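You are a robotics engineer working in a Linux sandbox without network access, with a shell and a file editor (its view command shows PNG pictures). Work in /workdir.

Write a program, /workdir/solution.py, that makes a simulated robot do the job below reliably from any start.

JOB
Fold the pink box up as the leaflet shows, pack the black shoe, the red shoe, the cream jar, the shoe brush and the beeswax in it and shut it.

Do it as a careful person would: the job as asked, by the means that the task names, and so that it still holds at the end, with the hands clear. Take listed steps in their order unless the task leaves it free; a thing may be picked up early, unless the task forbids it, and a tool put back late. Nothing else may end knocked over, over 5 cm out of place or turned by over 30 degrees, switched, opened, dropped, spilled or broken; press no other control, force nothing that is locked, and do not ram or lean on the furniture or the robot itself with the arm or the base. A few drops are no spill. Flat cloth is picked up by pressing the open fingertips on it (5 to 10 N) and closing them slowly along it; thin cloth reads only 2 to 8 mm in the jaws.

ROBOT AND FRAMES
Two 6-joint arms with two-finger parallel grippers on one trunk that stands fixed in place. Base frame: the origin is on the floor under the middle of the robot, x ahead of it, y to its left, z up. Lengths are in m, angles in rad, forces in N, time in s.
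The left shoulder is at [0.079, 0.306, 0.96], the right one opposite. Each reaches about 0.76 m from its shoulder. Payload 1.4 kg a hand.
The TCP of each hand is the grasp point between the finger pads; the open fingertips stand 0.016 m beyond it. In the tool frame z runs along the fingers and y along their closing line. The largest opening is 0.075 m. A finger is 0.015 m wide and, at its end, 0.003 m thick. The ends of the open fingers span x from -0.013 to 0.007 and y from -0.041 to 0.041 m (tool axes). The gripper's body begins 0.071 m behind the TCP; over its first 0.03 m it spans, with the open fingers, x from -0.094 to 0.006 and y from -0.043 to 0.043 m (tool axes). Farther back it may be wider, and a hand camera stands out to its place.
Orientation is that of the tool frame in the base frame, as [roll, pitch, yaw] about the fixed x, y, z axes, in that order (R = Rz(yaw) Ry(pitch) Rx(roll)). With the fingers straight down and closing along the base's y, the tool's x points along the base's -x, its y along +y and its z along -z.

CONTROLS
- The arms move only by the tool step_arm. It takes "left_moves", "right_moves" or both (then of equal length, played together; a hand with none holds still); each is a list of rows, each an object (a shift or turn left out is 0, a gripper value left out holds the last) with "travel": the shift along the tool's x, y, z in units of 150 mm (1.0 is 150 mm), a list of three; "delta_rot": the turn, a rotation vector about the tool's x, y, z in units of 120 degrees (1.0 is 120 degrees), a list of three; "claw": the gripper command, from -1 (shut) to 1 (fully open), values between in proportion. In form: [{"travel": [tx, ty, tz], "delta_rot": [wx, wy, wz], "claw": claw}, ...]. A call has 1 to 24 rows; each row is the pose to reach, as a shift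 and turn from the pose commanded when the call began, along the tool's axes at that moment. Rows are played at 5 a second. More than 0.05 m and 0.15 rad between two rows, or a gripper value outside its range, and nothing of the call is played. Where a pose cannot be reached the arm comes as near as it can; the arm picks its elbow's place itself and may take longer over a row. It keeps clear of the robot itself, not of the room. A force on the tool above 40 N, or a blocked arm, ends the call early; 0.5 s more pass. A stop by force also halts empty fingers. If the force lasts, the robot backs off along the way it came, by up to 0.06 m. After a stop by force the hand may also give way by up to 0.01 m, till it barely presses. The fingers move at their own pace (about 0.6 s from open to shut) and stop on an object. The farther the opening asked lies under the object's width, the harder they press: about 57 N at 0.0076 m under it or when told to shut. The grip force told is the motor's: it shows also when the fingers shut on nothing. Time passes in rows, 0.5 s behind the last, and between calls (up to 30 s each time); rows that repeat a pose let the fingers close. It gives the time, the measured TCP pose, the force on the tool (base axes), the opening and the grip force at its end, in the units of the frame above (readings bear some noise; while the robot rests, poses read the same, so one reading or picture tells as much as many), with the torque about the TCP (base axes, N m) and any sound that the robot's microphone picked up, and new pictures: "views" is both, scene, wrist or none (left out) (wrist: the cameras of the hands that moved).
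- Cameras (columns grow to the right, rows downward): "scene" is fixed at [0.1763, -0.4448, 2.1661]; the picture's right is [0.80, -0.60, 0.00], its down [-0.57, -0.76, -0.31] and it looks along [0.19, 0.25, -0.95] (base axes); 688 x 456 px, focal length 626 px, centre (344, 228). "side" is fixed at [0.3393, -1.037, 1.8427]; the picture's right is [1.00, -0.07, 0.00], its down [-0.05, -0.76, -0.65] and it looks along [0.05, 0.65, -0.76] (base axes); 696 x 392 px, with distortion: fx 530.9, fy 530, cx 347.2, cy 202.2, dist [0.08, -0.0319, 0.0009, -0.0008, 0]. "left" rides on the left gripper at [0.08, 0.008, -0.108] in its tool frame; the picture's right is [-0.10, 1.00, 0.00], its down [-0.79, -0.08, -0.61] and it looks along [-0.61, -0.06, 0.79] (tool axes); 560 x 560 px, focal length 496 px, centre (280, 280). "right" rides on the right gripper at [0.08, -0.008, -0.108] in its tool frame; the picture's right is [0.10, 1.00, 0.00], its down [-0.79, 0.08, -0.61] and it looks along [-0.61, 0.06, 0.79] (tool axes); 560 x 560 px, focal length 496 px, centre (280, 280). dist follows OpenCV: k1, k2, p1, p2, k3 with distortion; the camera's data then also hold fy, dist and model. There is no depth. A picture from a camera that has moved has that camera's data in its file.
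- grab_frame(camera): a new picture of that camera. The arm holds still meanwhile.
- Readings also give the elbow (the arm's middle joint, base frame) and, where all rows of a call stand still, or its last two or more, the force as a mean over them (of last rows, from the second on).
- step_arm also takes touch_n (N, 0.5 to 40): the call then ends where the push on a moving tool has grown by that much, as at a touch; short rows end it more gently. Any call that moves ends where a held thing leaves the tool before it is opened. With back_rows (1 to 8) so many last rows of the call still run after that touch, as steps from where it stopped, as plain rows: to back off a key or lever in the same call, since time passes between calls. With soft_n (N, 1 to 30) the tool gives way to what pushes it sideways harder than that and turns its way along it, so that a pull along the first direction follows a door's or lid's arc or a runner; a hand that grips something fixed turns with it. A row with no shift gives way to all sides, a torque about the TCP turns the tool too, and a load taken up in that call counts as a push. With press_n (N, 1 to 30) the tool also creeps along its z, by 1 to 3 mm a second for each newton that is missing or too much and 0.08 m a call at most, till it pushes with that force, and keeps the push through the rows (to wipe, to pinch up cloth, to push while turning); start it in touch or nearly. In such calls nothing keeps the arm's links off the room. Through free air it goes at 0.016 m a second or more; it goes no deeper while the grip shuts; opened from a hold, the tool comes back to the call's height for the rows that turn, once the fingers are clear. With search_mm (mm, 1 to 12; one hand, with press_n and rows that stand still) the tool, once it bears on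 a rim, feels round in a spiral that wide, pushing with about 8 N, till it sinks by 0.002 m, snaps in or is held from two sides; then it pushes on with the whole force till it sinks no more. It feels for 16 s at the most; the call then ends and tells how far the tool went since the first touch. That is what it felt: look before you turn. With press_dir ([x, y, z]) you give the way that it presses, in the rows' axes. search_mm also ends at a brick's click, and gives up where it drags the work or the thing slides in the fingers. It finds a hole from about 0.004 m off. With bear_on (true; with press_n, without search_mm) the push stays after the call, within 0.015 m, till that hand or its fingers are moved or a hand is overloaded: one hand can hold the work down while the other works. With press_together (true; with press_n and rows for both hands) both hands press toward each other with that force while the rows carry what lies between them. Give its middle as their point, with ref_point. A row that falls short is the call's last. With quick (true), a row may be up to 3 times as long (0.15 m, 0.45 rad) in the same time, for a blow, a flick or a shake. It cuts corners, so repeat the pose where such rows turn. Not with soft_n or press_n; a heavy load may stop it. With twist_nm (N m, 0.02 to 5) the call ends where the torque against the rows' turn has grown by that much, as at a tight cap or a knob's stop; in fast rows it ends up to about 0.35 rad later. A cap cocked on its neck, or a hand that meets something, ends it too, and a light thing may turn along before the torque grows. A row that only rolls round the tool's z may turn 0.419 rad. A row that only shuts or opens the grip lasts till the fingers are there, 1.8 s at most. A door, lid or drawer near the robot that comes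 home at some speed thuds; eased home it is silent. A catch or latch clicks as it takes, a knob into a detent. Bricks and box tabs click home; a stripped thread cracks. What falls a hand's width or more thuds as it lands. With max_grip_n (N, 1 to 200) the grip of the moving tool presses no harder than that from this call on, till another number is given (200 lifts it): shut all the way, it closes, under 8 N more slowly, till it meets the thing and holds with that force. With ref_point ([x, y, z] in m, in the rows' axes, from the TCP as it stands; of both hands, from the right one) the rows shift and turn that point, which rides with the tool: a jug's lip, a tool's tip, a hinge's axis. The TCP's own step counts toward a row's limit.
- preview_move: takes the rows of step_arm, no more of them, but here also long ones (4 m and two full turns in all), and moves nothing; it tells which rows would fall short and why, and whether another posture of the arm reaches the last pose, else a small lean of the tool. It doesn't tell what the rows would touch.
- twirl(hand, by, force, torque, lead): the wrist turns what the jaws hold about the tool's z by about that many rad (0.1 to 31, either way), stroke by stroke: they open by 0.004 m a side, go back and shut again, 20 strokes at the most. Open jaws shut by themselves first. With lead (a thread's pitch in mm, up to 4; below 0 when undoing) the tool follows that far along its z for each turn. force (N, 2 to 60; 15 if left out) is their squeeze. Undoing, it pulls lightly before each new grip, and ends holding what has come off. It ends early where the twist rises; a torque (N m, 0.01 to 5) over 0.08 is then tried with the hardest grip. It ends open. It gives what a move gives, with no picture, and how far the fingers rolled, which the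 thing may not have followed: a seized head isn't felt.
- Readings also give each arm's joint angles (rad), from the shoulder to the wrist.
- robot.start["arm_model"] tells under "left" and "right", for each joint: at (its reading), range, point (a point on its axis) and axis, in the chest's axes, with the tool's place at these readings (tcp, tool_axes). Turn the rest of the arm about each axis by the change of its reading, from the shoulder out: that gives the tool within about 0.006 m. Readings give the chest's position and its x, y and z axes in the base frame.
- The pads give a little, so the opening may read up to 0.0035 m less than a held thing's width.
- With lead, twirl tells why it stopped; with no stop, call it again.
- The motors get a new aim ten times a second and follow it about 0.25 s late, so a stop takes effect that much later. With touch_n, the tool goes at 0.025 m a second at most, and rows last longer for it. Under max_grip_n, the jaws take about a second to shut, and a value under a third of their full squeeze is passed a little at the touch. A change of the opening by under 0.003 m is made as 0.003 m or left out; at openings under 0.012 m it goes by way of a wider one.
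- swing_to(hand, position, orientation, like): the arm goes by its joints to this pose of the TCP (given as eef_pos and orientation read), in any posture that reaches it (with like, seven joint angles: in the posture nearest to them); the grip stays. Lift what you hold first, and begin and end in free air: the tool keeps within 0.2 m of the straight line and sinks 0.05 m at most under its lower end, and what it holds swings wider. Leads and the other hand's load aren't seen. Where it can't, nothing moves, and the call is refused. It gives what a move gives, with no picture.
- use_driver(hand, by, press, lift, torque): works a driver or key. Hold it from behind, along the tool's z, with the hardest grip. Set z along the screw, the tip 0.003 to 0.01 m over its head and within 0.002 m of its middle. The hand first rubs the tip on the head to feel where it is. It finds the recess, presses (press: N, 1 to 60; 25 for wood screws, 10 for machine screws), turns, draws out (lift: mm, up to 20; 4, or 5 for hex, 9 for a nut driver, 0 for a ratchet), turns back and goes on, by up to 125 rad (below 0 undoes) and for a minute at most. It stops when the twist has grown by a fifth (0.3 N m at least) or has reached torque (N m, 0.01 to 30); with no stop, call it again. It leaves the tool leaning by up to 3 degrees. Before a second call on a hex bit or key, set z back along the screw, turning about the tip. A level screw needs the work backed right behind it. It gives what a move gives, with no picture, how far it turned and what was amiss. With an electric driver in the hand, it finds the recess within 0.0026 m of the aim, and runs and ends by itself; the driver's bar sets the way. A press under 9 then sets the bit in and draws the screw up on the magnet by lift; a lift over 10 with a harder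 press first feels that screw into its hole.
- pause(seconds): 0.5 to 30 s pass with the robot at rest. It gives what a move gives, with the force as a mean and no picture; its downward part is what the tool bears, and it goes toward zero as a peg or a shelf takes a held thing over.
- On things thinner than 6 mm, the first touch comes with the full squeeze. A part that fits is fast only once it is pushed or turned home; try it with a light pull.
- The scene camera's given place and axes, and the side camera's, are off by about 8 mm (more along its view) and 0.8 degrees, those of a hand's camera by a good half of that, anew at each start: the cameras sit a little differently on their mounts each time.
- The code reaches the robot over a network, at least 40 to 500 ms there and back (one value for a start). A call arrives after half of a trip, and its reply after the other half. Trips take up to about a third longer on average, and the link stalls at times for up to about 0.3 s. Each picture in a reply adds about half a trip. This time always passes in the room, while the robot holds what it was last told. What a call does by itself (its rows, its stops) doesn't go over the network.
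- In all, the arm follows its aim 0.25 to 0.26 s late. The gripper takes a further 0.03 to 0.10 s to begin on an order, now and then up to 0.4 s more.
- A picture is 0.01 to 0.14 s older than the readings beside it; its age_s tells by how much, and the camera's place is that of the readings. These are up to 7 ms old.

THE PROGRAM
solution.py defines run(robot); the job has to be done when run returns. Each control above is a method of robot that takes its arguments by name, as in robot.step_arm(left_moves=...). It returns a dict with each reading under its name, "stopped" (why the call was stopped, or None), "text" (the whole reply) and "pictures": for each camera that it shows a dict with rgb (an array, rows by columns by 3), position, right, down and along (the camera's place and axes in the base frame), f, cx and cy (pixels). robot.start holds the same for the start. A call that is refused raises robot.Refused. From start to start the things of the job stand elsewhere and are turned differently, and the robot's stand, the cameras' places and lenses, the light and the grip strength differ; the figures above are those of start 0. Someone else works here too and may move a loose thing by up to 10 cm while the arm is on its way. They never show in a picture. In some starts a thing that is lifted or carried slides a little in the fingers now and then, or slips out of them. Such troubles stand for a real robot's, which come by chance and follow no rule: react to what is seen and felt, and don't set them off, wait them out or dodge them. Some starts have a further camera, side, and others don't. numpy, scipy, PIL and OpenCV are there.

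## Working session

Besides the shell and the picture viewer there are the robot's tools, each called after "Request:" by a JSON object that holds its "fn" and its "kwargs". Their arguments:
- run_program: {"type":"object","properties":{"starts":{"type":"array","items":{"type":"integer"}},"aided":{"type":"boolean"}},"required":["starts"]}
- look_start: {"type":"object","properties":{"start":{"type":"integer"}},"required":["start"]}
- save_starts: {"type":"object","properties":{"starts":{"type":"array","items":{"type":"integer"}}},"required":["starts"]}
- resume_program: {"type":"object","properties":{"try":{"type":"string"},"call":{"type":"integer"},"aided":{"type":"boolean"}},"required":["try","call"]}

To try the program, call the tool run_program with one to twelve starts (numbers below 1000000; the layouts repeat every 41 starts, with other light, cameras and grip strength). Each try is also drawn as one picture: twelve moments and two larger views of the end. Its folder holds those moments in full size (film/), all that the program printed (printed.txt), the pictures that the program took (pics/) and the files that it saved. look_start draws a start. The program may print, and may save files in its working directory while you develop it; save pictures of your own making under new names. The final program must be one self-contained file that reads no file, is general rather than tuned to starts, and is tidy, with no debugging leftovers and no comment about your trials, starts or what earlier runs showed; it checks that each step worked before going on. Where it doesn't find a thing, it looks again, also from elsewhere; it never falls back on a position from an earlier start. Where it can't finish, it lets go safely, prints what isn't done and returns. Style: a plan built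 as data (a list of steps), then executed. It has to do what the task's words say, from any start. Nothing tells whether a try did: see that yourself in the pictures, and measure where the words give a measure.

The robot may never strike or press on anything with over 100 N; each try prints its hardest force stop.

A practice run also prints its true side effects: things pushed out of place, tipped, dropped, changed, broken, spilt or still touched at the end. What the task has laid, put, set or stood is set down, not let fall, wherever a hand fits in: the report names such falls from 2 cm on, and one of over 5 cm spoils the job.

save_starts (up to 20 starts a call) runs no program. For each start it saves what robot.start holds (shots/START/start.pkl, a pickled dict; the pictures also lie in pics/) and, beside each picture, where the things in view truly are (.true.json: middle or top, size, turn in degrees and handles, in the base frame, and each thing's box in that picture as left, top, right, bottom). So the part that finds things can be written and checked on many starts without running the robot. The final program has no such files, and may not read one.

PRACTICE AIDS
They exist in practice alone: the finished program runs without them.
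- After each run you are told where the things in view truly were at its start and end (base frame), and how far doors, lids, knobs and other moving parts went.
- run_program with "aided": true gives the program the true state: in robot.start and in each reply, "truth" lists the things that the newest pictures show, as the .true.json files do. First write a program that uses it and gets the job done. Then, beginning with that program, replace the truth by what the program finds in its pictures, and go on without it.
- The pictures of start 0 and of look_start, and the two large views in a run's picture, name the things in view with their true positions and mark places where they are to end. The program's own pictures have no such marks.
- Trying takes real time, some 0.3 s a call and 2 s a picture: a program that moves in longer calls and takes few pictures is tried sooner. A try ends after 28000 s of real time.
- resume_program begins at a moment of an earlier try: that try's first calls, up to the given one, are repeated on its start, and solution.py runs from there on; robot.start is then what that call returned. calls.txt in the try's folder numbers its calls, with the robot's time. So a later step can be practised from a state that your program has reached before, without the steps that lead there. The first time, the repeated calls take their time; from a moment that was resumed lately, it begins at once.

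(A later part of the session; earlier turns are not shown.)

```bash
cd /workdir; cat src/h_move.py src/i_shut.py src/j_pack.py; echo ------; cat old/src7/h_move.py; echo -----; cat dev.py; cat mk.sh dryrun.py
```

```text
# ---------------------------------------------------------------- moving the box

def box_at(x, y, yaw):
    return shift(x, y, TABLE) @ rz(yaw)


def place_of(box):
    return np.array([*box[:2, 3], bearing(*box[:2, 0])])


def glide(start, goal, count):
    """The box's poses on the straight way between two places."""
    return box_at(*(start + np.linspace(0, 1, count)[:, None] * (*(goal - start)[:2], wrap(goal[2] - start[2]))).T)


def carry_ways(angles):
    sides = [name for name in ("left side", "right side") if angles[name] > 75]
    walls = [crease_frame(angles, name) @ ry(90 - 86) @ shift(y=y, z=23) @ rz(90) for name in sides for y in (-35, 0, 35)]
    ways = pinches(walls, CARD) + (front_pinches(-70, 0, 70) if angles["inner wall"] > 80 else [])
    return Ways(ways, surface(angles, sides + FRONT))


def best_carry(cell, ways, boxes):
    """The way and the hand that can take the box farthest through a row of poses, and how many poses that is."""
    best = (1, -np.inf, None)
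    for arm in cell.arms.values():
        rooms = dict(zip(ways.ways, ways.room))
        for count, box in enumerate(boxes, 1):
            rooms = {way: min(room, rooms[way]) for way, room, _ in ways.open_to(arm, box, cell.fixtures) if way in rooms and room > 5}
            for way, room in rooms.items():
                best = max(best, (count, room - way.cost, way.given(arm, boxes[0])), key=lambda option: option[:2])
    return best[0], best[2]


def carry(cell, pinch, boxes):
    world, arm = cell.world, pinch.arm
    take_places(cell, pinch)
    take_hold(pinch)
    show("clamped", pinch)
    start = inverse(world.box())
    arm.move(*[pinch.at(0, 1).moved(box @ start) for box in boxes[1:]], step=14, turn=5)
    arm.settle(1.5)
    pinch.frame = boxes[-1]
    world.state[world.BOX] = place_of(boxes[-1])
    let_go(pinch)
    leave_places(cell, pinch)
    world.doubt_box(8, 3)
    return world.see_box(cell.look("scene"), None, (8, 5, 4, 3, 2, 2))


# ---------------------------------------------------------------- shutting the lid

class Sweep(Way):
    """The fingers' slanted edges raise the lid and hook over its rim; then their tips press it down."""

    WALL, LID, TORQUE, GAP = 41.1, 128.1, 240.0, 50.0
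    RAMP, HOOK = np.array([-24.0, 0, -8]), np.array([-45.0, 0, -31])

    def __init__(self, angles, along):
        self.frame, self.rest = crease_frame(angles, "back wall") @ shift(y=along), angles["back wall"] + angles["lid"]

    def at(self, spot, x, z, lean, force):
        return Pose(self.frame @ shift(x, 0, z) @ ry(lean) @ rz(180) @ DOWN @ shift(*-spot), self.GAP,
                    self.frame[:3, :3] @ (force[0], 0, force[1]), spot)

    def behind(self, angle):
        """The lid and the back wall rise as one."""
        radius, spot = self.WALL + self.LID + 1, self.RAMP + (self.HOOK - self.RAMP) * np.clip((angle - 72) / 24, 0, 1)
        need = self.TORQUE / radius * np.clip((angle - self.rest) / 25, 0, 1)
        return self.at(spot, radius * cos(angle), radius * sin(angle), np.clip(95 - angle, 0, 45), (-need * sin(angle), need * cos(angle)))

    def hooked(self, slope):
        """Pushing down the lid keeps the box from sliding."""
        need, along = self.TORQUE / self.LID, np.interp(slope, (50, 75), (2, 5))
        force = along * cos(slope) - need * sin(slope), -along * sin(slope) - need * cos(slope)
        return self.at(self.HOOK, -(self.LID + 1) * cos(slope), self.WALL + (self.LID + 1) * sin(slope), np.interp(slope, (38, 56), (-12, 0)), force)

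    def on_lid(self, slope, lean=45, force=(-0.3, -4.5)):
        reach, off = 57.0, CARD / 2 + FINGER_END * abs(sin(lean - slope))
        return self.at(np.array([0, 0, TIP]), off * sin(slope) - reach * cos(slope), self.WALL + reach * sin(slope) + off * cos(slope), lean, force)

    def outline(self):
        start = self.behind(self.rest - 10)
        return [Pose(shift(z=60) @ start.tool, self.GAP), start, self.behind(70), self.hooked(78),
                self.on_lid(31, -12), self.on_lid(26), self.on_lid(8, 45, (-5, -18))]


class Shoehorn(Finger):
    """The back of a finger stands over the front wall and holds the lid's flap in while it goes down."""

    PUSH = 7.5

    def tip(self, x, height=0.0, share=0.0):
        return self.at(x + 2.7, 47.5 + height, 20, 60.0, (-self.PUSH * share, 0), inner=True)

    def outline(self):
        return [self.tip(25, 30), self.tip(25), self.tip(-8, 0, 1), self.tip(-17, 0, 1)]
# ---------------------------------------------------------------- handling the things

def thing_points(name):
    long, wide, high = THINGS[name]
    return grid(np.linspace(-long / 2, long / 2, long // 9), np.linspace(-wide / 2, wide / 2, wide // 9), (high / 3, high))


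class Grasp(Way):
    """The jaws take a thing across, pitched along it. If they come skewed, they turn it their way as they shut."""

    def __init__(self, name, across, pitch, skew):
        long, wide, high = THINGS[name]
        self.frame, self.skew, self.pitch, self.across = np.eye(4), skew, pitch, across
        self.width = long if abs(sin(across)) > 0.9 else wide
        self.turn = shift(z=max(high / 2, 14)) @ rz(across) @ DOWN @ ry(pitch) @ shift(z=10 - TIP)
        self.cost = abs(pitch) / 10 + abs(skew) / 4 + (self.width > wide)

    def at(self, height, gap, skewed=False):
        return Pose(self.frame @ shift(z=height) @ rz(self.skew * skewed) @ self.turn, gap)


class Pick(Grasp):
    def outline(self):
        return [self.at(height, min(self.width + 30, OPEN), True) for height in (70, 35, 0)]


class Place(Grasp):
    def outline(self):
        return [self.at(height, self.width + 8) for height in (70, 35, 0)]


def grasp_choices(name):
    long, wide, _ = THINGS[name]
    turns = range(0, 360, 30) if long == wide else range(0, 360, 90) if long < 60 else (0, 180)
    return [(across, pitch) for across in turns for pitch in (-45, -30, -15, 0, 15, 30, 45)]


def best_transfer(cell, name, goals):
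    """The best way to take a thing to one of some poses, given with their costs: (score, pick, place)."""
    obstacles, start, best = cell.obstacles(name), cell.things[name], (-np.inf, None, None)
    choices = grasp_choices(name)
    picks = Ways([Pick(name, *choice, skew) for choice in choices for skew in (-30, -15, 0, 15, 30)], NOTHING)
    for arm in cell.arms.values():
        options = {}
        for pick, room, _ in picks.open_to(arm, start, obstacles):
            options.setdefault((pick.across, pick.pitch), (room, pick))
        if not options:
            continue
        places = Ways([Place(name, *choice, 0) for choice in options], NOTHING)
        for goal, cost in goals:
            for place, room, _ in places.open_to(arm, goal, obstacles, spare=8):
                its_room, pick = options[place.across, place.pitch]
                score = min(room, its_room) - pick.cost - cost
                if score > best[0]:
                    best = score, pick.given(arm, start), place.given(arm, goal)
    return best


def transfer(cell, name, pick, place):
    arm = pick.arm
    above, _, down = pick.outline()
    park(cell, OTHER[arm.hand])
    travel(arm, above)
    arm.move(above.toward(down, 0.4))
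    arm.settle(1.5)
    arm.move(down, step=12)
    empty = cell.call("pause", seconds=1.5)[arm.hand + "_ft_force"]
    arm.move(*[pick.at(0, 0.0, True)] * 7, max_grip_n=20)
    show("gripped", pick)
    del cell.things[name]
    arm.move(pick.at(30, 0.0), pick.at(70, 0.0), step=15, holding=True)
    travel(arm, place.at(70, 0.0), apply(inverse(pick.turn), thing_points(name)))
    arm.move(place.at(50, 0.0))
    arm.settle(1.5)
    print("   weight", np.array(cell.call("pause", seconds=1.5)[arm.hand + "_ft_force"]), empty, arm.push())
    arm.move(place.at(10, 0.0), place.at(-2, 0.0), step=10, holding=True)
    show("down", place)
    arm.move(*[place.at(-1, arm.gap() + 10)] * 3, place.at(35, arm.gap() + 10), place.at(70, arm.gap() + 10), step=15, max_grip_n=200)
    cell.things[name] = place.frame
------
# ---------------------------------------------------------------- sliding the blank

class Press:
    """Shut fingertips that press on a spot of a panel and take the blank along. The panel drags at its corners."""

    FORCE, DRAG = 9.0, 0.38

    def __init__(self, arm, panel, spot, lean):
        self.arm, self.spot, self.lean = arm, spot, lean
        low, high = SLABS[panel].min(0), SLABS[panel].max(0)
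        u, v = (spot - low[:2]) / (high - low)[:2]
        self.corners = [(x, y, 0) for x in (low[0], high[0]) for y in (low[1], high[1])]
        self.shares = np.outer((1 - u, u), (1 - v, v)).ravel()

    def at(self, box, height=0.0, force=(0, 0, 0)):
        point = apply(box, (*self.spot, CARD + height))
        end = np.array([-FINGER_END * np.sign(self.lean), 0, TIP])
        return Pose(shift(*point) @ upright(self.arm.hand, point, self.lean) @ shift(*-end), 0.0, force, end)

    def travel(self, start, goal):
        """How far the fingertips go, and how far the panel's corners do."""
        ways = np.linalg.norm(apply(goal - start, [(*self.spot, 0)] + self.corners), axis=1)
        return np.array([ways[0], ways[1:] @ self.shares])

    def along(self, boxes, drag=DRAG):
        ways = unit(np.gradient([apply(box, (*self.spot, 0)) for box in boxes], axis=0))
        return [self.at(box, 0, self.FORCE * (drag * way - (0, 0, 1))) for box, way in zip(boxes, ways)]


def drag_of(presses, start, goal):
    tips, corners = sum(press.travel(start, goal) for press in presses)
    return Press.DRAG * corners / tips


PRESS_SPOTS = [(panel, (sign * x, y)) for sign, end in ((-1, "left "), (1, "right ")) for panel, x, y in (
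    ("inner wall", 100, -140), ("inner wall", 55, -140), ("front wall", 105, -91), (end + "front ear", 142, -94),
    (end + "back ear", 142, 88), ("back wall", 105, 88), ("back wall", 55, 88), (end + "wing", 133, 175),
    ("lid", 95, 130), ("lid", 95, 215), ("lid", 30, 215), ("lid flap", 85, 252), ("lid flap", 30, 252))]


def glide(start, goal, count):
    """The blank's poses on the way, its middle going straight."""
    middle = shift(y=50)
    a, b = start @ middle, goal @ middle
    turn = turn_of(inverse(a) @ b)[2]
    return [shift(*(b - a)[:3, 3] * share) @ a @ rz(turn * share) @ inverse(middle) for share in np.linspace(0, 1, count)]


def slide_options(cell, goal, edge):
    boxes, obstacles = glide(cell.world.box(), goal, 4), raised(cell.world)
    sweeps = {hand: [] for hand in HANDS}
    for panel, spot in PRESS_SPOTS:
        if min(apply(box, (*spot, 0))[0] for box in boxes) < edge + 25:
            continue
        for hand, arm in cell.arms.items():
            options = [Press(arm, panel, spot, lean) for lean in (0, 15, 30)]
            options = [(Sweep(arm, [press.at(boxes[0], 60), *press.along(boxes), press.at(goal, 60)]), press)
                       for press in options]
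            sweep, press = max(options, key=lambda option: option[0].room - option[1].lean / 10)
            if sweep.room > 3 and (not len(obstacles) or hand_clearance(press.at(boxes[0]).tool, 0, obstacles) > 6):
                sweeps[hand].append((sweep, press))
    best = (-np.inf, None, None)
    for left, left_press in sweeps["left"]:
        for right, right_press in sweeps["right"]:
            apart = np.linalg.norm(np.subtract(left_press.spot, right_press.spot))
            cost = 150 * (drag_of((left_press, right_press), boxes[0], goal) - Press.DRAG) + max(250 - apart, 0) / 15
            score = min(left.room, right.room, 12) - cost
            if score > best[0]:
                score = min(score, between(left.balls, right.balls) - 10 - cost)
                best = max(best, (score, left_press, right_press), key=lambda option: option[0])
    return best


def slide(cell, goal, edge):
    world = cell.world
    score, *presses = slide_options(cell, goal, edge)
    start = world.box()
    drag = min(drag_of(presses, start, goal), 0.55)
    print("slide", score, drag, [(p.spot, p.lean) for p in presses])
    way = max(np.linalg.norm(apply(goal, (*press.spot, 0)) - apply(start, (*press.spot, 0))) for press in presses)
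    boxes = glide(start, goal, int(way / 9) + 3)

    def both(poses, step):
        return cell.play({press.arm: press.arm.rows(poses(press), step, 8) for press in presses})

    for press in presses:
        press.arm.swing(press.at(start, 60))
    both(lambda press: [press.at(start, 8)], 20)
    both(lambda press: [press.at(start), press.at(start, 0, (0, 0, -press.FORCE)), press.along(boxes, drag)[0]], 6)
    both(lambda press: press.along(boxes, drag)[1:], 45)
    print([(p.arm.tool() - p.arm.goal.tool)[:3, 3] for p in presses])
    both(lambda press: [press.at(goal, 0, (0, 0, -press.FORCE)), press.at(goal), press.at(goal, 60)], 12)
    park(cell)
    world.state[world.BOX] = *goal[:2, 3], bearing(*goal[:2, 0])
    world.doubt_box(30, 10)
    view = cell.look("scene")
    return world.see_box(view, world.search_box(view, 40, 20, grain=4), (4, 3, 2, 2))


def route(start, stops, count):
    return [start] + [box for a, b in zip([start] + stops, stops) for box in glide(a, b, count)[1:]]


def carry_options(cell, stops):
    world = cell.world
    boxes = route(world.box(), stops, 3)
    options = []
    for name in ("left side", "right side"):
        clamps = [Clamp(arm, crease_frame(world, name), sense, pitch, 23) for arm in cell.arms.values()
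                  for sense in (1, -1) for pitch in (-30, -15, 0, 15, 30)]
        for clamp in clamps:
            options.append((clamp, [clamp.carried(boxes[0], box, 14, back) for box in boxes for back in (45, 0)], abs(clamp.pitch) / 8))
    return options, None, ()


def carry(cell, *stops):
    world, stops, goal = cell.world, list(stops), stops[-1]
    score, clamp, _ = arrange(*carry_options(cell, stops))
    note("carry", score, clamp)
    arm = clamp.arm
    take_places(cell, clamp, clamp.around(84, 14, 14, 45))
    start = world.box()
    arm.move(clamp.around(84, 14, 14, 30))
    arm.settle(1.5)
    arm.move(clamp.around(84, 14, 14), *[clamp.around(84)] * 4)
    show("clamped", clamp)
    arm.move(*[clamp.carried(start, box) for box in route(start, stops, 10)[1:]], step=12, turn=4)
    arm.settle(1.5)
    show("there", clamp)
    arm.move(*[clamp.carried(start, goal, 14)] * 3, clamp.carried(start, goal, 14, 45))
    leave_places(cell, clamp)
    world.state[world.BOX] = *goal[:2, 3], bearing(*goal[:2, 0])
    world.doubt_box(8, 3)
    return world.see_box(cell.look("scene"), None, (8, 5, 4, 3, 2, 2))


-----
import pickle, base64, sys
np.set_printoptions(precision=1, suppress=True, linewidth=200)
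SHORT = {'pink box '+k: v for k, v in {'left side':'SL','right side':'SR','left front ear':'FL','right front ear':'FR','left back ear':'BL','right back ear':'BR','front wall':'FW','wall top':'WT','inner wall':'IW','back wall':'BW','lid':'LID','left lid wing':'WL','right lid wing':'WR','lid flap':'FLAP'}.items()}
class DEV: truth = {}; seen = []; calls = 0; cell = None; resume = None; views = []
def _take(r):
    if r.get('truth'): DEV.seen = [t['name'] for t in r['truth']]
    for t in r.get('truth') or []: DEV.truth[t['name']] = t
_call = Cell.call
def _devcall(s, name, **a):
    DEV.calls += 1; DEV.cell = s
    try: r = _call(s, name, **a)
    except s.robot.Refused as e: print('  REFUSED', name, str(e)[:200]); raise
    _take(r)
    for l in r['text'].split('\n'):
        if name != 'preview_move' and not l.startswith(('left_', 'right_', 'time', 'chest', 'taken', 'stops so far', 'left joints allow', 'right joints allow')) and l.strip(): print('  !!', l[:200])
    return r
Cell.call = _devcall
_look = Cell.look
def _devlook(s, camera):
    v = _look(s, camera); w = s.world
    pickle.dump(dict(camera=camera, focal=v.focal, centre=v.centre, mount=v.mount, joints=getattr(v, 'joints', None), gap=getattr(v, 'gap', None), state=w.state, cov=w.covariance, truth=dict(DEV.truth), seen=DEV.seen, call=DEV.calls, rgb=v.raw), open('view_%03d.pkl' % DEV.calls, 'wb'))
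    return v
Cell.look = _devlook
_vinit = View.__init__
def _devview(s, camera, picture, arm=None): _vinit(s, camera, picture, arm); s.raw = picture['rgb']
View.__init__ = _devview
def now(name):
    k = 'pink box '+name.replace(' wing', ' lid wing'); return DEV.truth[k]['now'] if k in DEV.seen else np.nan
def hinges(): return ' '.join('%s%.0f' % (v, DEV.truth[k]['now']) for k, v in SHORT.items() if k in DEV.seen and abs(DEV.truth[k]['now']) > 0.5)
def truebox():
    b = DEV.truth.get('pink box'); return '%.0f %.0f z%.0f yaw%.0f t%s' % (*np.array(b['centre'])*1000, b['yaw'], b['tilt']) if b else ''
def checkpoint(cell, name):
    d = dict(world=cell.world.__dict__, arms={h: {k: (v.__dict__ if k == 'goal' else v) for k, v in a.__dict__.items() if k != 'cell'} for h, a in cell.arms.items()}, calls=DEV.calls, truth=DEV.truth, extra={k: v for k, v in cell.__dict__.items() if k not in ('robot', 'readings', 'world', 'arms')})
    pickle.dump(d, open('ck_%s.pkl' % name, 'wb')); print('CHECKPOINT', name, 'call', DEV.calls, 't%.0f' % cell.readings['time'])
def begin(robot):
    _take(robot.start); cell = Cell(robot); DEV.cell = cell
    if DEV.resume:
        d = pickle.loads(base64.b64decode(DEV.resume)); cell.world.__dict__.update(d['world']); DEV.calls = d['calls']; DEV.truth = {**d['truth'], **DEV.truth}; cell.__dict__.update(d['extra'])
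        for h, a in d['arms'].items():
            g = Pose(None); g.__dict__.update(a['goal']); cell.arms[h].__dict__.update(a, goal=g)
    return cell
_play = Cell.move
def _devplay(s, rows, *a, **o):
    ok = _play(s, rows, *a, **o)
    if not ok and getattr(DEV, 'strict', False): raise Stuck('stopped')
    return ok
Cell.move = _devplay
def note(name, score, way, hold=None):
    print('==', name, 'score %.0f' % score, way.arm.hand, {k: v for k, v in way.__dict__.items() if isinstance(v, (int, float))}, hold and (apply(inverse(DEV.cell.world.box()) @ hold.frame, (0,0,0))[:2], hold.turn[:3,2].round(2).tolist()))
def show(tag, f):
    if hasattr(f, 'place'): print(' ', tag, 'tip', f.place(), 'P', f.arm.push() @ f.frame[:3,:3], 'g%.0f' % f.arm.gap(), hinges())
    else: print(' ', tag, 'miss', (f.arm.tool()-f.arm.goal.tool)[:3,3], 'P', f.arm.push(), 'g%.0f' % f.arm.gap(), hinges())
def scene(cell):
    w = cell.world; w.doubt_box(5, 2); s = w.see_box(cell.look('scene'), None, (5, 4, 3, 2, 2)); print('scene %.2f' % s, w.state[:3], ' '.join('%s%.0f' % (v, w.angle(k[9:].replace('lid wing', 'wing'))) for k, v in SHORT.items() if abs(w.angle(k[9:].replace('lid wing', 'wing'))) > 1), '|', truebox(), hinges())
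#!/bin/bash
# ./mk.sh X.py [checkpoint.pkl]
cd /workdir; cat src/*.py dev.py $(echo $1 | tr , " ") > solution.py
if [ -n "$2" ]; then echo "DEV.resume = '$(base64 -w0 $2)'" >> solution.py; python3 -c "import pickle;print('call',pickle.load(open('$2','rb'))['calls'])"; fi
python3 -m py_compile solution.py
# runs solution.py against an ideal robot without pictures, to catch crashes and infeasible steps
import pickle, sys, time
src = open('/workdir/solution.py').read(); exec(compile(src, 'solution.py', 'exec'))
class R:
    start = pickle.load(open('/workdir/shots/18/start.pkl', 'rb'))
    class Refused(Exception): pass
_rp = Arm.read_pose
Arm.read_pose = lambda s: forward(s.hand, s.plan(s.goal)[0]) if hasattr(s, 'trim') else _rp(s)
Arm.gap = lambda s: max(s.goal.gap, 2) if hasattr(s, 'trim') else 75
Arm.push = lambda s: s.goal.force

def fake(s, name, **a):
    DEV.calls += 1
    for k in ('left_moves', 'right_moves'):
        last = np.eye(4)
        for m in a.get(k, []):
            p = nudge(np.r_[np.array(m['travel'])*150, np.array(m['delta_rot'])*120]); d = inverse(last) @ p; last = p
            assert np.linalg.norm(d[:3,3]) < 50 and np.linalg.norm(turn_of(d)) < 8.59, ('row too long', d[:3,3], turn_of(d))
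    return dict(stopped=None, text='', left_ft_force=[0,0,0], right_ft_force=[0,0,0])
Cell.call = fake; Cell.look = lambda s, c: None
World.see_box = lambda *a, **k: 1.0; World.search_box = lambda s, *a, **k: s.state
show = scene = checkpoint = lambda *a: None; now = lambda n: 88.0; hinges = lambda: ''
t = time.time(); run(R()); print('dry ok', DEV.calls, 'calls %.0f s' % (time.time()-t))
```

```bash
cd /workdir; for f in y4.py y10.py y11.py; do echo "#### $f"; cat $f; done
```

```text
#### y4.py
def meet(roll, force):
    touch_table(roll, roll.beside(10), roll.beside(0, (0, -2)))
    roll.arm.move(roll.beside(0, (-3, -3), 0), roll.beside(0, (-force, -2), 0), step=6)
    roll.frame = shift(*np.clip(roll.miss()[:2], -10, 10)) @ roll.frame
    roll.arm.move(roll.beside(0, (-force, -2), 0), step=6)
def front(cell):
    score, roll, hold = arrange(*roll_options(cell)); note('roll', score, roll, hold); arm = roll.arm
    take_places(cell, roll, roll.beside(60), hold); frame = roll.frame
    meet(roll, 7)
    arm.move(*[roll.rising(a, 0) for a in (6, 12, 18, 20, 18, 12, 6)], roll.beside(4, (-2, 0), 0), roll.beside(4), step=4); show('rel', roll)
    roll.frame = frame
    meet(roll, 5); ov = 3
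    arm.move(*[roll.rising(b, ov) for b in range(5, 46, 5)], step=5); show(45, roll)
    assert roll.push()[0] < -1.5
    arm.move(*[roll.rising(b, ov, 20) for b in range(40, 9, -10)], roll.beside(6), step=10); show('back', roll); ov = 9
    arm.move(*[roll.rising(b, ov, 18, 40) for b in range(12, 61, 4)], step=8); show(60, roll)
    arm.move(*[roll.rising(b, ov, 18, 40) for b in range(65, 96, 5)], step=8); show(95, roll)
    for a in range(30, 91, 15): arm.move(*[roll.tipping(b, ov) for b in (a-10, a-5, a)], step=5); show(('tip', a), roll); assert np.linalg.norm(roll.push()) > 3
    cell.saved = (roll.frame, hold.frame); checkpoint(cell, 'tipped')
    sink(cell, roll, hold)
def sink(cell, roll, hold):
    arm = roll.arm
    for x, z, f in ((-30, 36, 8), (-30, 31, 10), (-28, 25, 10), (-26, 19, 9), (-23, 13, 7), (-23, 13, 10), (-23, 13, 13)):
        arm.move(roll.tip(x, z, (1.0, -f), 42, 0), step=4); show(('down', z), roll)
        if roll.place()[1] < 17: break
    for g in (26, 20, 14):
        arm.move(*[roll.tip(1.5 - g, 10, (0, 0), g, 0)] * 2, step=4); show(('gap', g), roll); print(arm.reading('grasp_force'))
    cell.saved = (roll.frame, hold.frame); checkpoint(cell, 'near')
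    for n in (6, 12, 20, 6):
        arm.move(*[roll.tip(-8, 10, (0, -2), 0, 0)] * 8, step=4, max_grip_n=n); show(('pinch', n), roll); print(arm.reading('grasp_force'), arm.gap())
    for f in (8, 14):
        arm.move(*[roll.tip(-8, 5, (0, -f), 0, 0)] * 2, step=4); show(('push', f), roll); print(arm.reading('grasp_force'))
    arm.move(*[roll.tip(-20, 12, gap=35, lean=0)]*3, roll.tip(-20, 70, gap=35, lean=0), max_grip_n=200, views='wrist'); show('rel', roll)
    cell.call('pause', seconds=5); show('rel', roll)
    leave_places(cell, roll, hold); cell.look('scene'); print(hinges()); checkpoint(cell, 'roll')
def run(robot):
    global hinges
    cell = begin(robot); DEV.strict = True; w = cell.world
    hinges = lambda: ' '.join('%s%.1f' % (v, DEV.truth[k]['now']) for k, v in SHORT.items() if k in DEV.seen and v in ('FW', 'WT', 'IW', 'FL', 'SL'))
    front(cell)
#### y10.py
def part(way, sl):
    way = copy.copy(way); o = type(way).outline(way)[sl]; way.outline = lambda: o; return way
def shut_plan(cell):
    w = cell.world; L = w.angles(); fr = crease_frame(L, 'front wall')
    own = surface(L, family('back wall') + FRONT)
    sw = Sweep(L, 30)
    horns = Ways([Shoehorn(fr, sense, pitch, -30) for sense in (1, -1) for pitch in (-30, -20, -10, 0, 10, 20)], surface({**L, 'back wall': 90, 'lid': 64}, FRONT + ['lid flap']))
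    score, sweep_, horn = arrange(cell, w.box(), Ways([part(sw, slice(5, None))], own), horns); note('tuck', score, sweep_); note('horn', score, horn)
    del sweep_.outline
    return sweep_, horn
def run(robot):
    global hinges
    cell = begin(robot); DEV.strict = True; w = cell.world
    hinges = lambda: ' '.join('%s%.0f' % (v, DEV.truth[k]['now']) for k, v in SHORT.items() if k in DEV.seen and v in ('BW', 'LID', 'FLAP', 'WL', 'WR'))
    sw, horn = shut_plan(cell); arm = sw.arm
    if DEV.calls == 578:
        pinch = front_pinches(70)[2].given(horn.arm, w.box()); g = horn.arm.goal
        horn.arm.move(*[Pose(g.tool, 28)] * 3, Pose(shift(z=60) @ g.tool, 28), step=15); park(cell, horn.arm.hand)
        for ss in ((74, 68, 62, 56, 52), (48, 44), (40, 36)):
            arm.move(*[sw.hooked(s) for s in ss], step=6); show(ss[-1], sw); print('     ', truebox())
        for ss in (((33, -12), (31, -12)), ((29, 0), (28, 15)), ((27, 30), (26, 45))):
            arm.move(*[sw.on_lid(*s) for s in ss], step=6); show(ss[-1], sw); print('     ', truebox())
        cell.look('scene'); w.set_angle('lid', 64, 1)
        travel(horn.arm, horn.tip(30, 30)); horn.arm.move(horn.tip(30, 30), horn.tip(25)); horn.arm.settle(); show('horn', horn); cell.look(horn.arm.hand); cell.look('scene')
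        checkpoint(cell, 'low')
    def both(a, b):
        cell.move({arm: [a], horn.arm: [b]}, 4, 3); show('A', sw); show('   B', horn); print('      ', truebox())
    both(sw.on_lid(26, 45, (-0.5, -5)), horn.tip(8, 0, 0))
    both(sw.on_lid(27, 45, (-2.5, -7)), horn.tip(-2, 0, 0.5))
    both(sw.on_lid(28, 45, (-4.5, -9)), horn.tip(-10, 0, 0.9))
    both(sw.on_lid(26, 45, (-5, -11)), horn.tip(-14, 0, 1)); cell.look(horn.arm.hand)
    both(sw.on_lid(21, 45, (-5, -14)), horn.tip(-14, 0, 1))
    both(sw.on_lid(16, 45, (-5, -15)), horn.tip(-13, 0, 1))
    both(sw.on_lid(12, 45, (-5, -15)), horn.tip(-12, 0, 1)); cell.look(horn.arm.hand)
    both(sw.on_lid(8, 45, (-5, -15)), horn.tip(-11, 0, 1))
    both(sw.on_lid(6, 45, (-2, -12)), horn.tip(10, 5, 0)); cell.look(horn.arm.hand)
    checkpoint(cell, 'in')
    horn.arm.move(horn.tip(30, 30)); park(cell, horn.arm.hand)
    for a in ((4, 20, (0, -13)), (0, 0, (0, -15)), (0, 0, (0, -22))):
        arm.move(sw.on_lid(*a), step=4); show(a, sw)
    arm.move(sw.on_lid(0, 0, (0, -0.1)), step=5); show('eased', sw)
    arm.move(Pose(shift(z=50) @ arm.goal.tool), step=8); show('up', sw)
    park(cell); cell.look('scene'); print(hinges(), truebox()); checkpoint(cell, 'tucked')
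    cell.call('pause', seconds=20); cell.look('scene'); print(hinges(), truebox())
#### y11.py
SLOTS = {"black shoe": (52, -24, 0), "red shoe": (52, 32, 0), "cream jar": (-84, -20, 0), "shoe brush": (-62, 40, 0), "beeswax": (-33, -20, 90)}
def true_things(cell):
    off = cell.world.state[:2] - np.array(DEV.truth['pink box']['centre'][:2]) * 1000
    for n in THINGS:
        t = DEV.truth[n]; cell.things[n] = box_at(*(np.array(t['centre'][:2]) * 1000 + off), t['yaw'] + (0 if n == 'beeswax' else 90))
def run(robot):
    cell = begin(robot); DEV.strict = True; w = cell.world; cell.things = {}
    w.set_angle('back wall', 28, 1)
    go(cell, (443, 20, 75)); scene(cell); true_things(cell)
    for n, (x, y, yaw) in SLOTS.items():
        goals = [(w.box() @ shift(x, y, CARD) @ rz(yaw + f), 0) for f in (range(0, 360, 30) if 'jar' in n else (0, 180))]
        score, pick, place = best_transfer(cell, n, goals); note(n, score, pick)
        transfer(cell, n, pick, place)
    park(cell); scene(cell); go(cell, (443, 75, 75)); scene(cell); checkpoint(cell, 'packed')
```

```bash
cd /workdir; for f in y5.py y6.py y7.py y8.py y9.py maps.py vdev.py; do echo "#### $f"; cat $f; done; ls runs | tail -30
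```

```text
#### y5.py
class LidStroke(Finger):
    LEAN, GAP = 4.0, 74.0
    def beside(self, height, force=(0, 0), off=5.0):
        return self.at(self.WIDTH + off, height - CARD / 2, self.LEAN, self.GAP, force)
    def along_arc(self, angle, rest, overlap, most):
        need = np.interp(angle, (rest, self.SPRING + rest, 90), (0, 260, 220)) / self.WIDTH
        inward = min(most, max(need, 2.0 if rest == 0 else 0) / max(sin(angle), 0.01))
        lift = (need - inward * sin(angle)) / max(cos(angle), 0.3)
        x, z = self.WIDTH * cos(angle) + CARD / 2 * sin(angle), self.WIDTH * sin(angle) - CARD / 2 * cos(angle)
        return self.at(x, z - overlap, self.LEAN + max(angle - 60, 0) * 0.5, self.GAP, (-inward, lift))
class Lid1(LidStroke):
    WIDTH, SPRING = 160.6, 15
    def outline(self): return [self.beside(60), self.along_arc(0, 0, 0, 7), self.along_arc(30, 0, 0, 7)]
class Lid2(LidStroke):
    WIDTH, SPRING, GAP, LEAN = 201.5, 24, 0.0, 12.0
    def at(self, x, z, *a): return Finger.at(self, x + 2, z, *a)
    def outline(self): return [self.beside(60), self.along_arc(0, 0, 0, 7)] + [self.along_arc(a, 5, 9, 5) for a in (30, 60, 80, 105)]
def lid_options(cell, kind, name, spots, force):
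    frame = crease_frame(cell.world, name)
    strokes = [kind(arm, frame, sense, pitch, al) for arm in cell.arms.values() for sense in (1, -1) for pitch in (-30, -15, 0, 15) for al in ((0,) if kind is Lid1 else (-80, 0, 80))]
    return ([(s, s.outline(), abs(s.pitch) / 8) for s in strokes], holds(cell, spots, (70, 90, 110), force), raised(cell.world, "lid", "lid flap", "left wing", "right wing"))
def run(robot):
    global hinges
    cell = begin(robot); DEV.strict = True; w = cell.world
    hinges = lambda: ' '.join('%s%.1f' % (v, DEV.truth[k]['now']) for k, v in SHORT.items() if k in DEV.seen and v in ('BW', 'LID', 'FLAP'))
    score, s, hold = arrange(*lid_options(cell, Lid1, 'lid', [(x, 93) for x in (-25, 0, 25)], (0, 2, -18))); note('lid', score, s, hold); arm = s.arm
    take_places(cell, s, s.beside(60), hold)
    meet_edge(s, 6)
    for a in (8, 16, 24, 28):
        arm.move(s.along_arc(a - 2, 0, 0, 6), s.along_arc(a, 0, 0, 6), step=5); show(a, s)
    arm.move(*[s.along_arc(a, 9, 0, 6) for a in range(26, 3, -2)], s.beside(10), s.beside(60), step=8); show('back', s)
    leave_places(cell, s, hold); w.set_angle('lid', 9, 4)
    score, s, hold = arrange(*lid_options(cell, Lid2, 'back wall', [(x, y) for x in (-50, 0, 50) for y in (-40, -20)], (0, 1, -10))); note('lid', score, s, hold); arm = s.arm
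    take_places(cell, s, s.beside(60), hold)
    meet_edge(s, 4); arm.move(*[s.along_arc(a, 0, 9, 5) for a in range(3, 31, 3)], step=8); show(30, s); assert s.push()[0] < -1
    for b in (45, 60, 75, 90, 105): arm.move(*[s.along_arc(a, 7, 9, 5) for a in range(b - 12, b + 1, 3)], step=12); show(b, s)
    cell.call('pause', seconds=5)
    arm.move(*[s.along_arc(a, 58, 9, 5) for a in range(95, 44, -5)], step=20); show('back', s)
    arm.move(Pose(shift(z=50) @ arm.goal.tool))
    leave_places(cell, s, hold); w.set_angle('back wall', 52, 6); w.set_angle('lid', 9, 4); scene(cell); checkpoint(cell, 'lid')
#### y6.py
class Grip(Way):
    """The jaws take a flap and turn it round its crease. With no pitch the tool points at the crease, else partly along it."""

    def __init__(self, frame, sense, pitch, ahead, spot, most):
        self.frame, self.sense, self.pitch, self.ahead, self.spot, self.most = frame, sense, pitch, ahead, spot, most
        self.turn = rz(pitch) @ pose_of(np.c_[(0, sense, 0), (0, 0, -sense), (-1, 0, 0)])
        self.cost = ahead / 15

    def at(self, angle, play=0.0, back=0.0, press=0.0):
        """The tool on the flap at an angle; it does not roll back farther than it starts ahead of the flap."""
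        lead = max(self.ahead - angle, 0)
        middle = 8 * cos(self.pitch)
        tool = (self.frame @ ry(-angle) @ shift(*self.spot) @ shift(middle) @ ry(-lead) @ shift(-middle)
                @ self.turn @ shift(z=-TIP - back))
        return Pose(tool, 2 * play + 0.5 * lead, self.frame[:3, :3] @ (0, 0, -press))

    def outline(self):
        return [self.at(0, 10, 50), self.at(0, 10), *map(self.at, np.linspace(self.ahead, self.most, 5)), self.at(0.6 * self.most, 10, 50)]


def wing_ways(angles, name, pitches=(0, 20, 40, 55, 70, 85), most=142):
    frame, up = crease_frame(angles, name), np.sign(CREASE[name][0, 3])
    grips = [Grip(frame, sense, up * pitch, ahead, (16 + 8 * sin(pitch), up * (0 + 18 * sin(pitch))), most)
             for sense in (1, -1) for pitch in pitches for ahead in (0, 25, 45)]
    return (Ways(grips, surface(angles, [name])),
            Ways(holds([(x, y) for x in (-70, 0, 70) for y in (-25, 15)], (0, 45, 90, 135), (0, 0, -10)), swept(angles, name, 90)))


class FlapGrip(Grip):
    """The lid sinks back while its flap is folded."""

    def __init__(self, angles, sink, *grip):
        super().__init__(np.eye(4), *grip)
        self.angles, self.sink = angles, sink

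    def at(self, angle, *place, **options):
        wall = self.angles["back wall"] - self.sink * max(angle - self.ahead, 0) / (self.most - self.ahead)
        plain = copy.copy(self)
        plain.frame = self.frame @ crease_frame({**self.angles, "back wall": wall}, "lid flap")
        return Grip.at(plain, angle, *place, **options)


def flap_ways(angles, name, most=105, sink=0):
    grips = [FlapGrip(angles, sink, sense, pitch, ahead, (15 + 6 * abs(sin(pitch)), 85 * np.sign(pitch) * (abs(pitch) > 35)), most)
             for sense in (1, -1) for pitch in (-75, -60, -45, -30, -15, 0, 15, 30, 45, 60, 75) for ahead in (0, 25, 45)]
    return (Ways(grips, surface(angles, [name, "lid", "left wing", "right wing"])),
            Ways(holds([(x, y) for x in (-70, 0, 70) for y in (-25, 15)], (0, 45, 90, 135), (0, 0, -10)), swept(angles, name, 90)))
#### y7.py
def run(robot):
    cell = begin(robot); w = cell.world
    park(cell); print(find_blank(cell), w.state[:3], truebox())
    items = {n: t for n, t in DEV.truth.items() if n in ('black shoe', 'red shoe', 'cream jar', 'shoe brush', 'beeswax')}
    for h in HANDS: print(h, calibrate(cell, h))
    scene(cell); checkpoint(cell, 'cal')
    for n in ('black shoe', 'red shoe', 'cream jar', 'shoe brush', 'beeswax'):
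        if n not in DEV.truth: print('no', n); continue
        c = np.array(DEV.truth[n]['centre']) * 1000; h = 'left' if c[1] > 0 else 'right'; arm = cell.arms[h]
        for lean, roll in ((0, 0), (10, 30), (20, 0), (0, 90), (0, 180), (30, 0), (40, 0)):
            p = Pose(aimed(upright(h, c, lean, 0, roll), c, 240), OPEN)
            if Sweep(arm, [p]).room > 8:
                park(cell, OTHER[h]); arm.swing(p); cell.look(h); break
        else: print('unreachable', n, c)
    park(cell)
#### y8.py
def go(cell, *stops):
    w = cell.world; stops = [w.state[:3].copy()] + [np.array(s, float) for s in stops]
    boxes = np.concatenate([glide(a, b, int(max(length(b[:2] - a[:2]) / 20, abs(wrap(b[2] - a[2])) / 5)) + 2)[:-1] for a, b in zip(stops, stops[1:])] + [[box_at(*stops[-1])]])
    while len(boxes) > 1:
        n, way = best_carry(cell, carry_ways(w.angles()), boxes); note('carry %d of %d' % (n, len(boxes)), 0, way)
        carry(cell, way, boxes[:n]); boxes = boxes[n - 1:]
def do(cell, name, ways, act):
    w = cell.world
    score, way, hold = arrange(cell, w.box(), *ways(w.angles(), name), cell.fixtures); note(name, score, way, hold)
    take_places(cell, way, hold); act(cell, name, way, hold); leave_places(cell, way, hold); scene(cell)
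def true_items():
    P = []
    for n in ('black shoe', 'red shoe', 'cream jar', 'shoe brush', 'beeswax'):
        t = DEV.truth[n]; a, b, h = np.array(t['size']) * 1000
        P.append(apply(box_at(t['centre'][0] * 1000, t['centre'][1] * 1000, t['yaw']), grid(np.linspace(-a / 2, a / 2, 4), np.linspace(-b / 2, b / 2, 8), (3, h))))
    return np.concatenate(P)
#### y9.py
def run(robot):
    global hinges
    cell = begin(robot); DEV.strict = True; w = cell.world
    hinges = lambda: ' '.join('%s%.0f' % (v, DEV.truth[k]['now']) for k, v in SHORT.items() if k in DEV.seen and v in ('BW', 'LID', 'FLAP', 'WL', 'WR'))
    cell.fixtures = true_items(); print(w.state[:3], {n: np.round(np.array(DEV.truth[n]['centre'])*1000) for n in ('black shoe', 'red shoe')})
    do(cell, 'back wall', raise_lid_ways, raise_lid); checkpoint(cell, 'lid')
    cell.fixtures = NOTHING
    go(cell, (415, 0, 0), (415, 0, 90)); scene(cell); checkpoint(cell, 'turned')
    for n in ('left wing', 'right wing'): do(cell, n, wing_ways, turn_flap)
    checkpoint(cell, 'wings')
    go(cell, (415, 50, 90))
    do(cell, 'lid flap', flap_ways, turn_flap)
    checkpoint(cell, 'flap')
#### maps.py
from dry import *
def fmap(title, job, yaws, xs=(300,340,380,420,460,500), ys=(-120,-60,0,60,120), obstacles=NOTHING):
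    t=time.time(); rows=[[] for _ in xs]
    for yaw in yaws:
        for i,x in enumerate(xs):
            sc=[min(arrange(cell, shift(x,y,TABLE)@rz(yaw), *j, obstacles, -1)[0] for j in job) for y in ys[::-1]]
            rows[i].append(''.join('%3.0f'%s if s>-1 else '  .' for s in sc))
    print(title, '%.3f s'%((time.time()-t)/len(yaws)/len(xs)/len(ys)/len(job))); print('     '+' |'.join(('yaw %d'%y).center(3*len(ys)) for y in yaws))
    for x,r in list(zip(xs,rows))[::-1]: print(x,'',' |'.join(r))
Z={n:0.0 for n in HINGES}
S={**Z,'left side':85,'right side':85}; E={**S,**{n:89 for n in HINGES if 'ear' in n}}; F={**E,'front wall':90,'wall top':80,'inner wall':100}
#### vdev.py
from dry import *
import json,glob
def start_view(n):
    s=pickle.load(open(f'shots/{n}/start.pkl','rb')); v=View('scene',s['pictures']['scene'])
    T={t['name']:t for t in json.load(open(f'shots/{n}/pics/000_scene.true.json'))['things']}
    return s,v,T
def saved_view(f):
    d=pickle.load(open(f,'rb'))
    v=View(d['camera'],dict(f=d['focal'],cx=d['centre'][0],cy=d['centre'][1],right=(1,0,0),down=(0,1,0),along=(0,0,1),position=(0,0,0),rgb=d['rgb']))
    v.mount,v.joints,v.gap=d['mount'],d['joints'],d['gap']
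    W=World(); W.state,W.covariance=d['state'].copy(),d['cov'].copy()
    return v,W,d
def start_world(v,T):
    W=World(); t=T['pink box inside']; W.state[W.BOX]=t['top'][0]*1000,t['top'][1]*1000,t['yaw']
    W.covariance[W.BOX,W.BOX]=0.25,0.25,0.1
    st=W.search_box(v,40,4,grain=4); d=st[W.BOX]-W.state[W.BOX]
    st=W.state.copy(); st[W.MOUNT['scene'][:3]]=-v.mount[:3,:3].T@(W.box()[:3,:3]@(0,0,0)+np.r_[d[:2],0])
    return W,W.see_box(v,st,(5,4,3,2,2))
def mont(I,cols,name='v/a.png'):
    I=[np.clip(i,0,255).astype(np.uint8) for i in I]; I=[i if i.ndim==3 else np.dstack([i]*3) for i in I]; I+=[I[0]*0]*(-len(I)%cols)
    cv2.imwrite(name,np.vstack([np.hstack(I[k:k+cols]) for k in range(0,len(I),cols)])[...,::-1])
def cal_view(n,Ws=[None]):
    if Ws[0] is None: Ws[0]=pickle.load(open('v/worlds.pkl','rb'))
    s,v,T=start_view(n); W=World(); W.state,W.covariance=Ws[0][n][0].copy(),Ws[0][n][1].copy(); return s,v,T,W
068_start18
069_start18
070_start18
071_start18
072_start18
073_start18
074_start18
075_start18
076_start18
077_start18
078_start18
079_start18
080_start18
081_start18
082_start18
083_start18
084_start18
085_start18
086_start18
087_start11
087_start13
087_start21
087_start32
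088_start18
089_start18
090_start18
091_start18
092_start18
093_start18
094_start18
```

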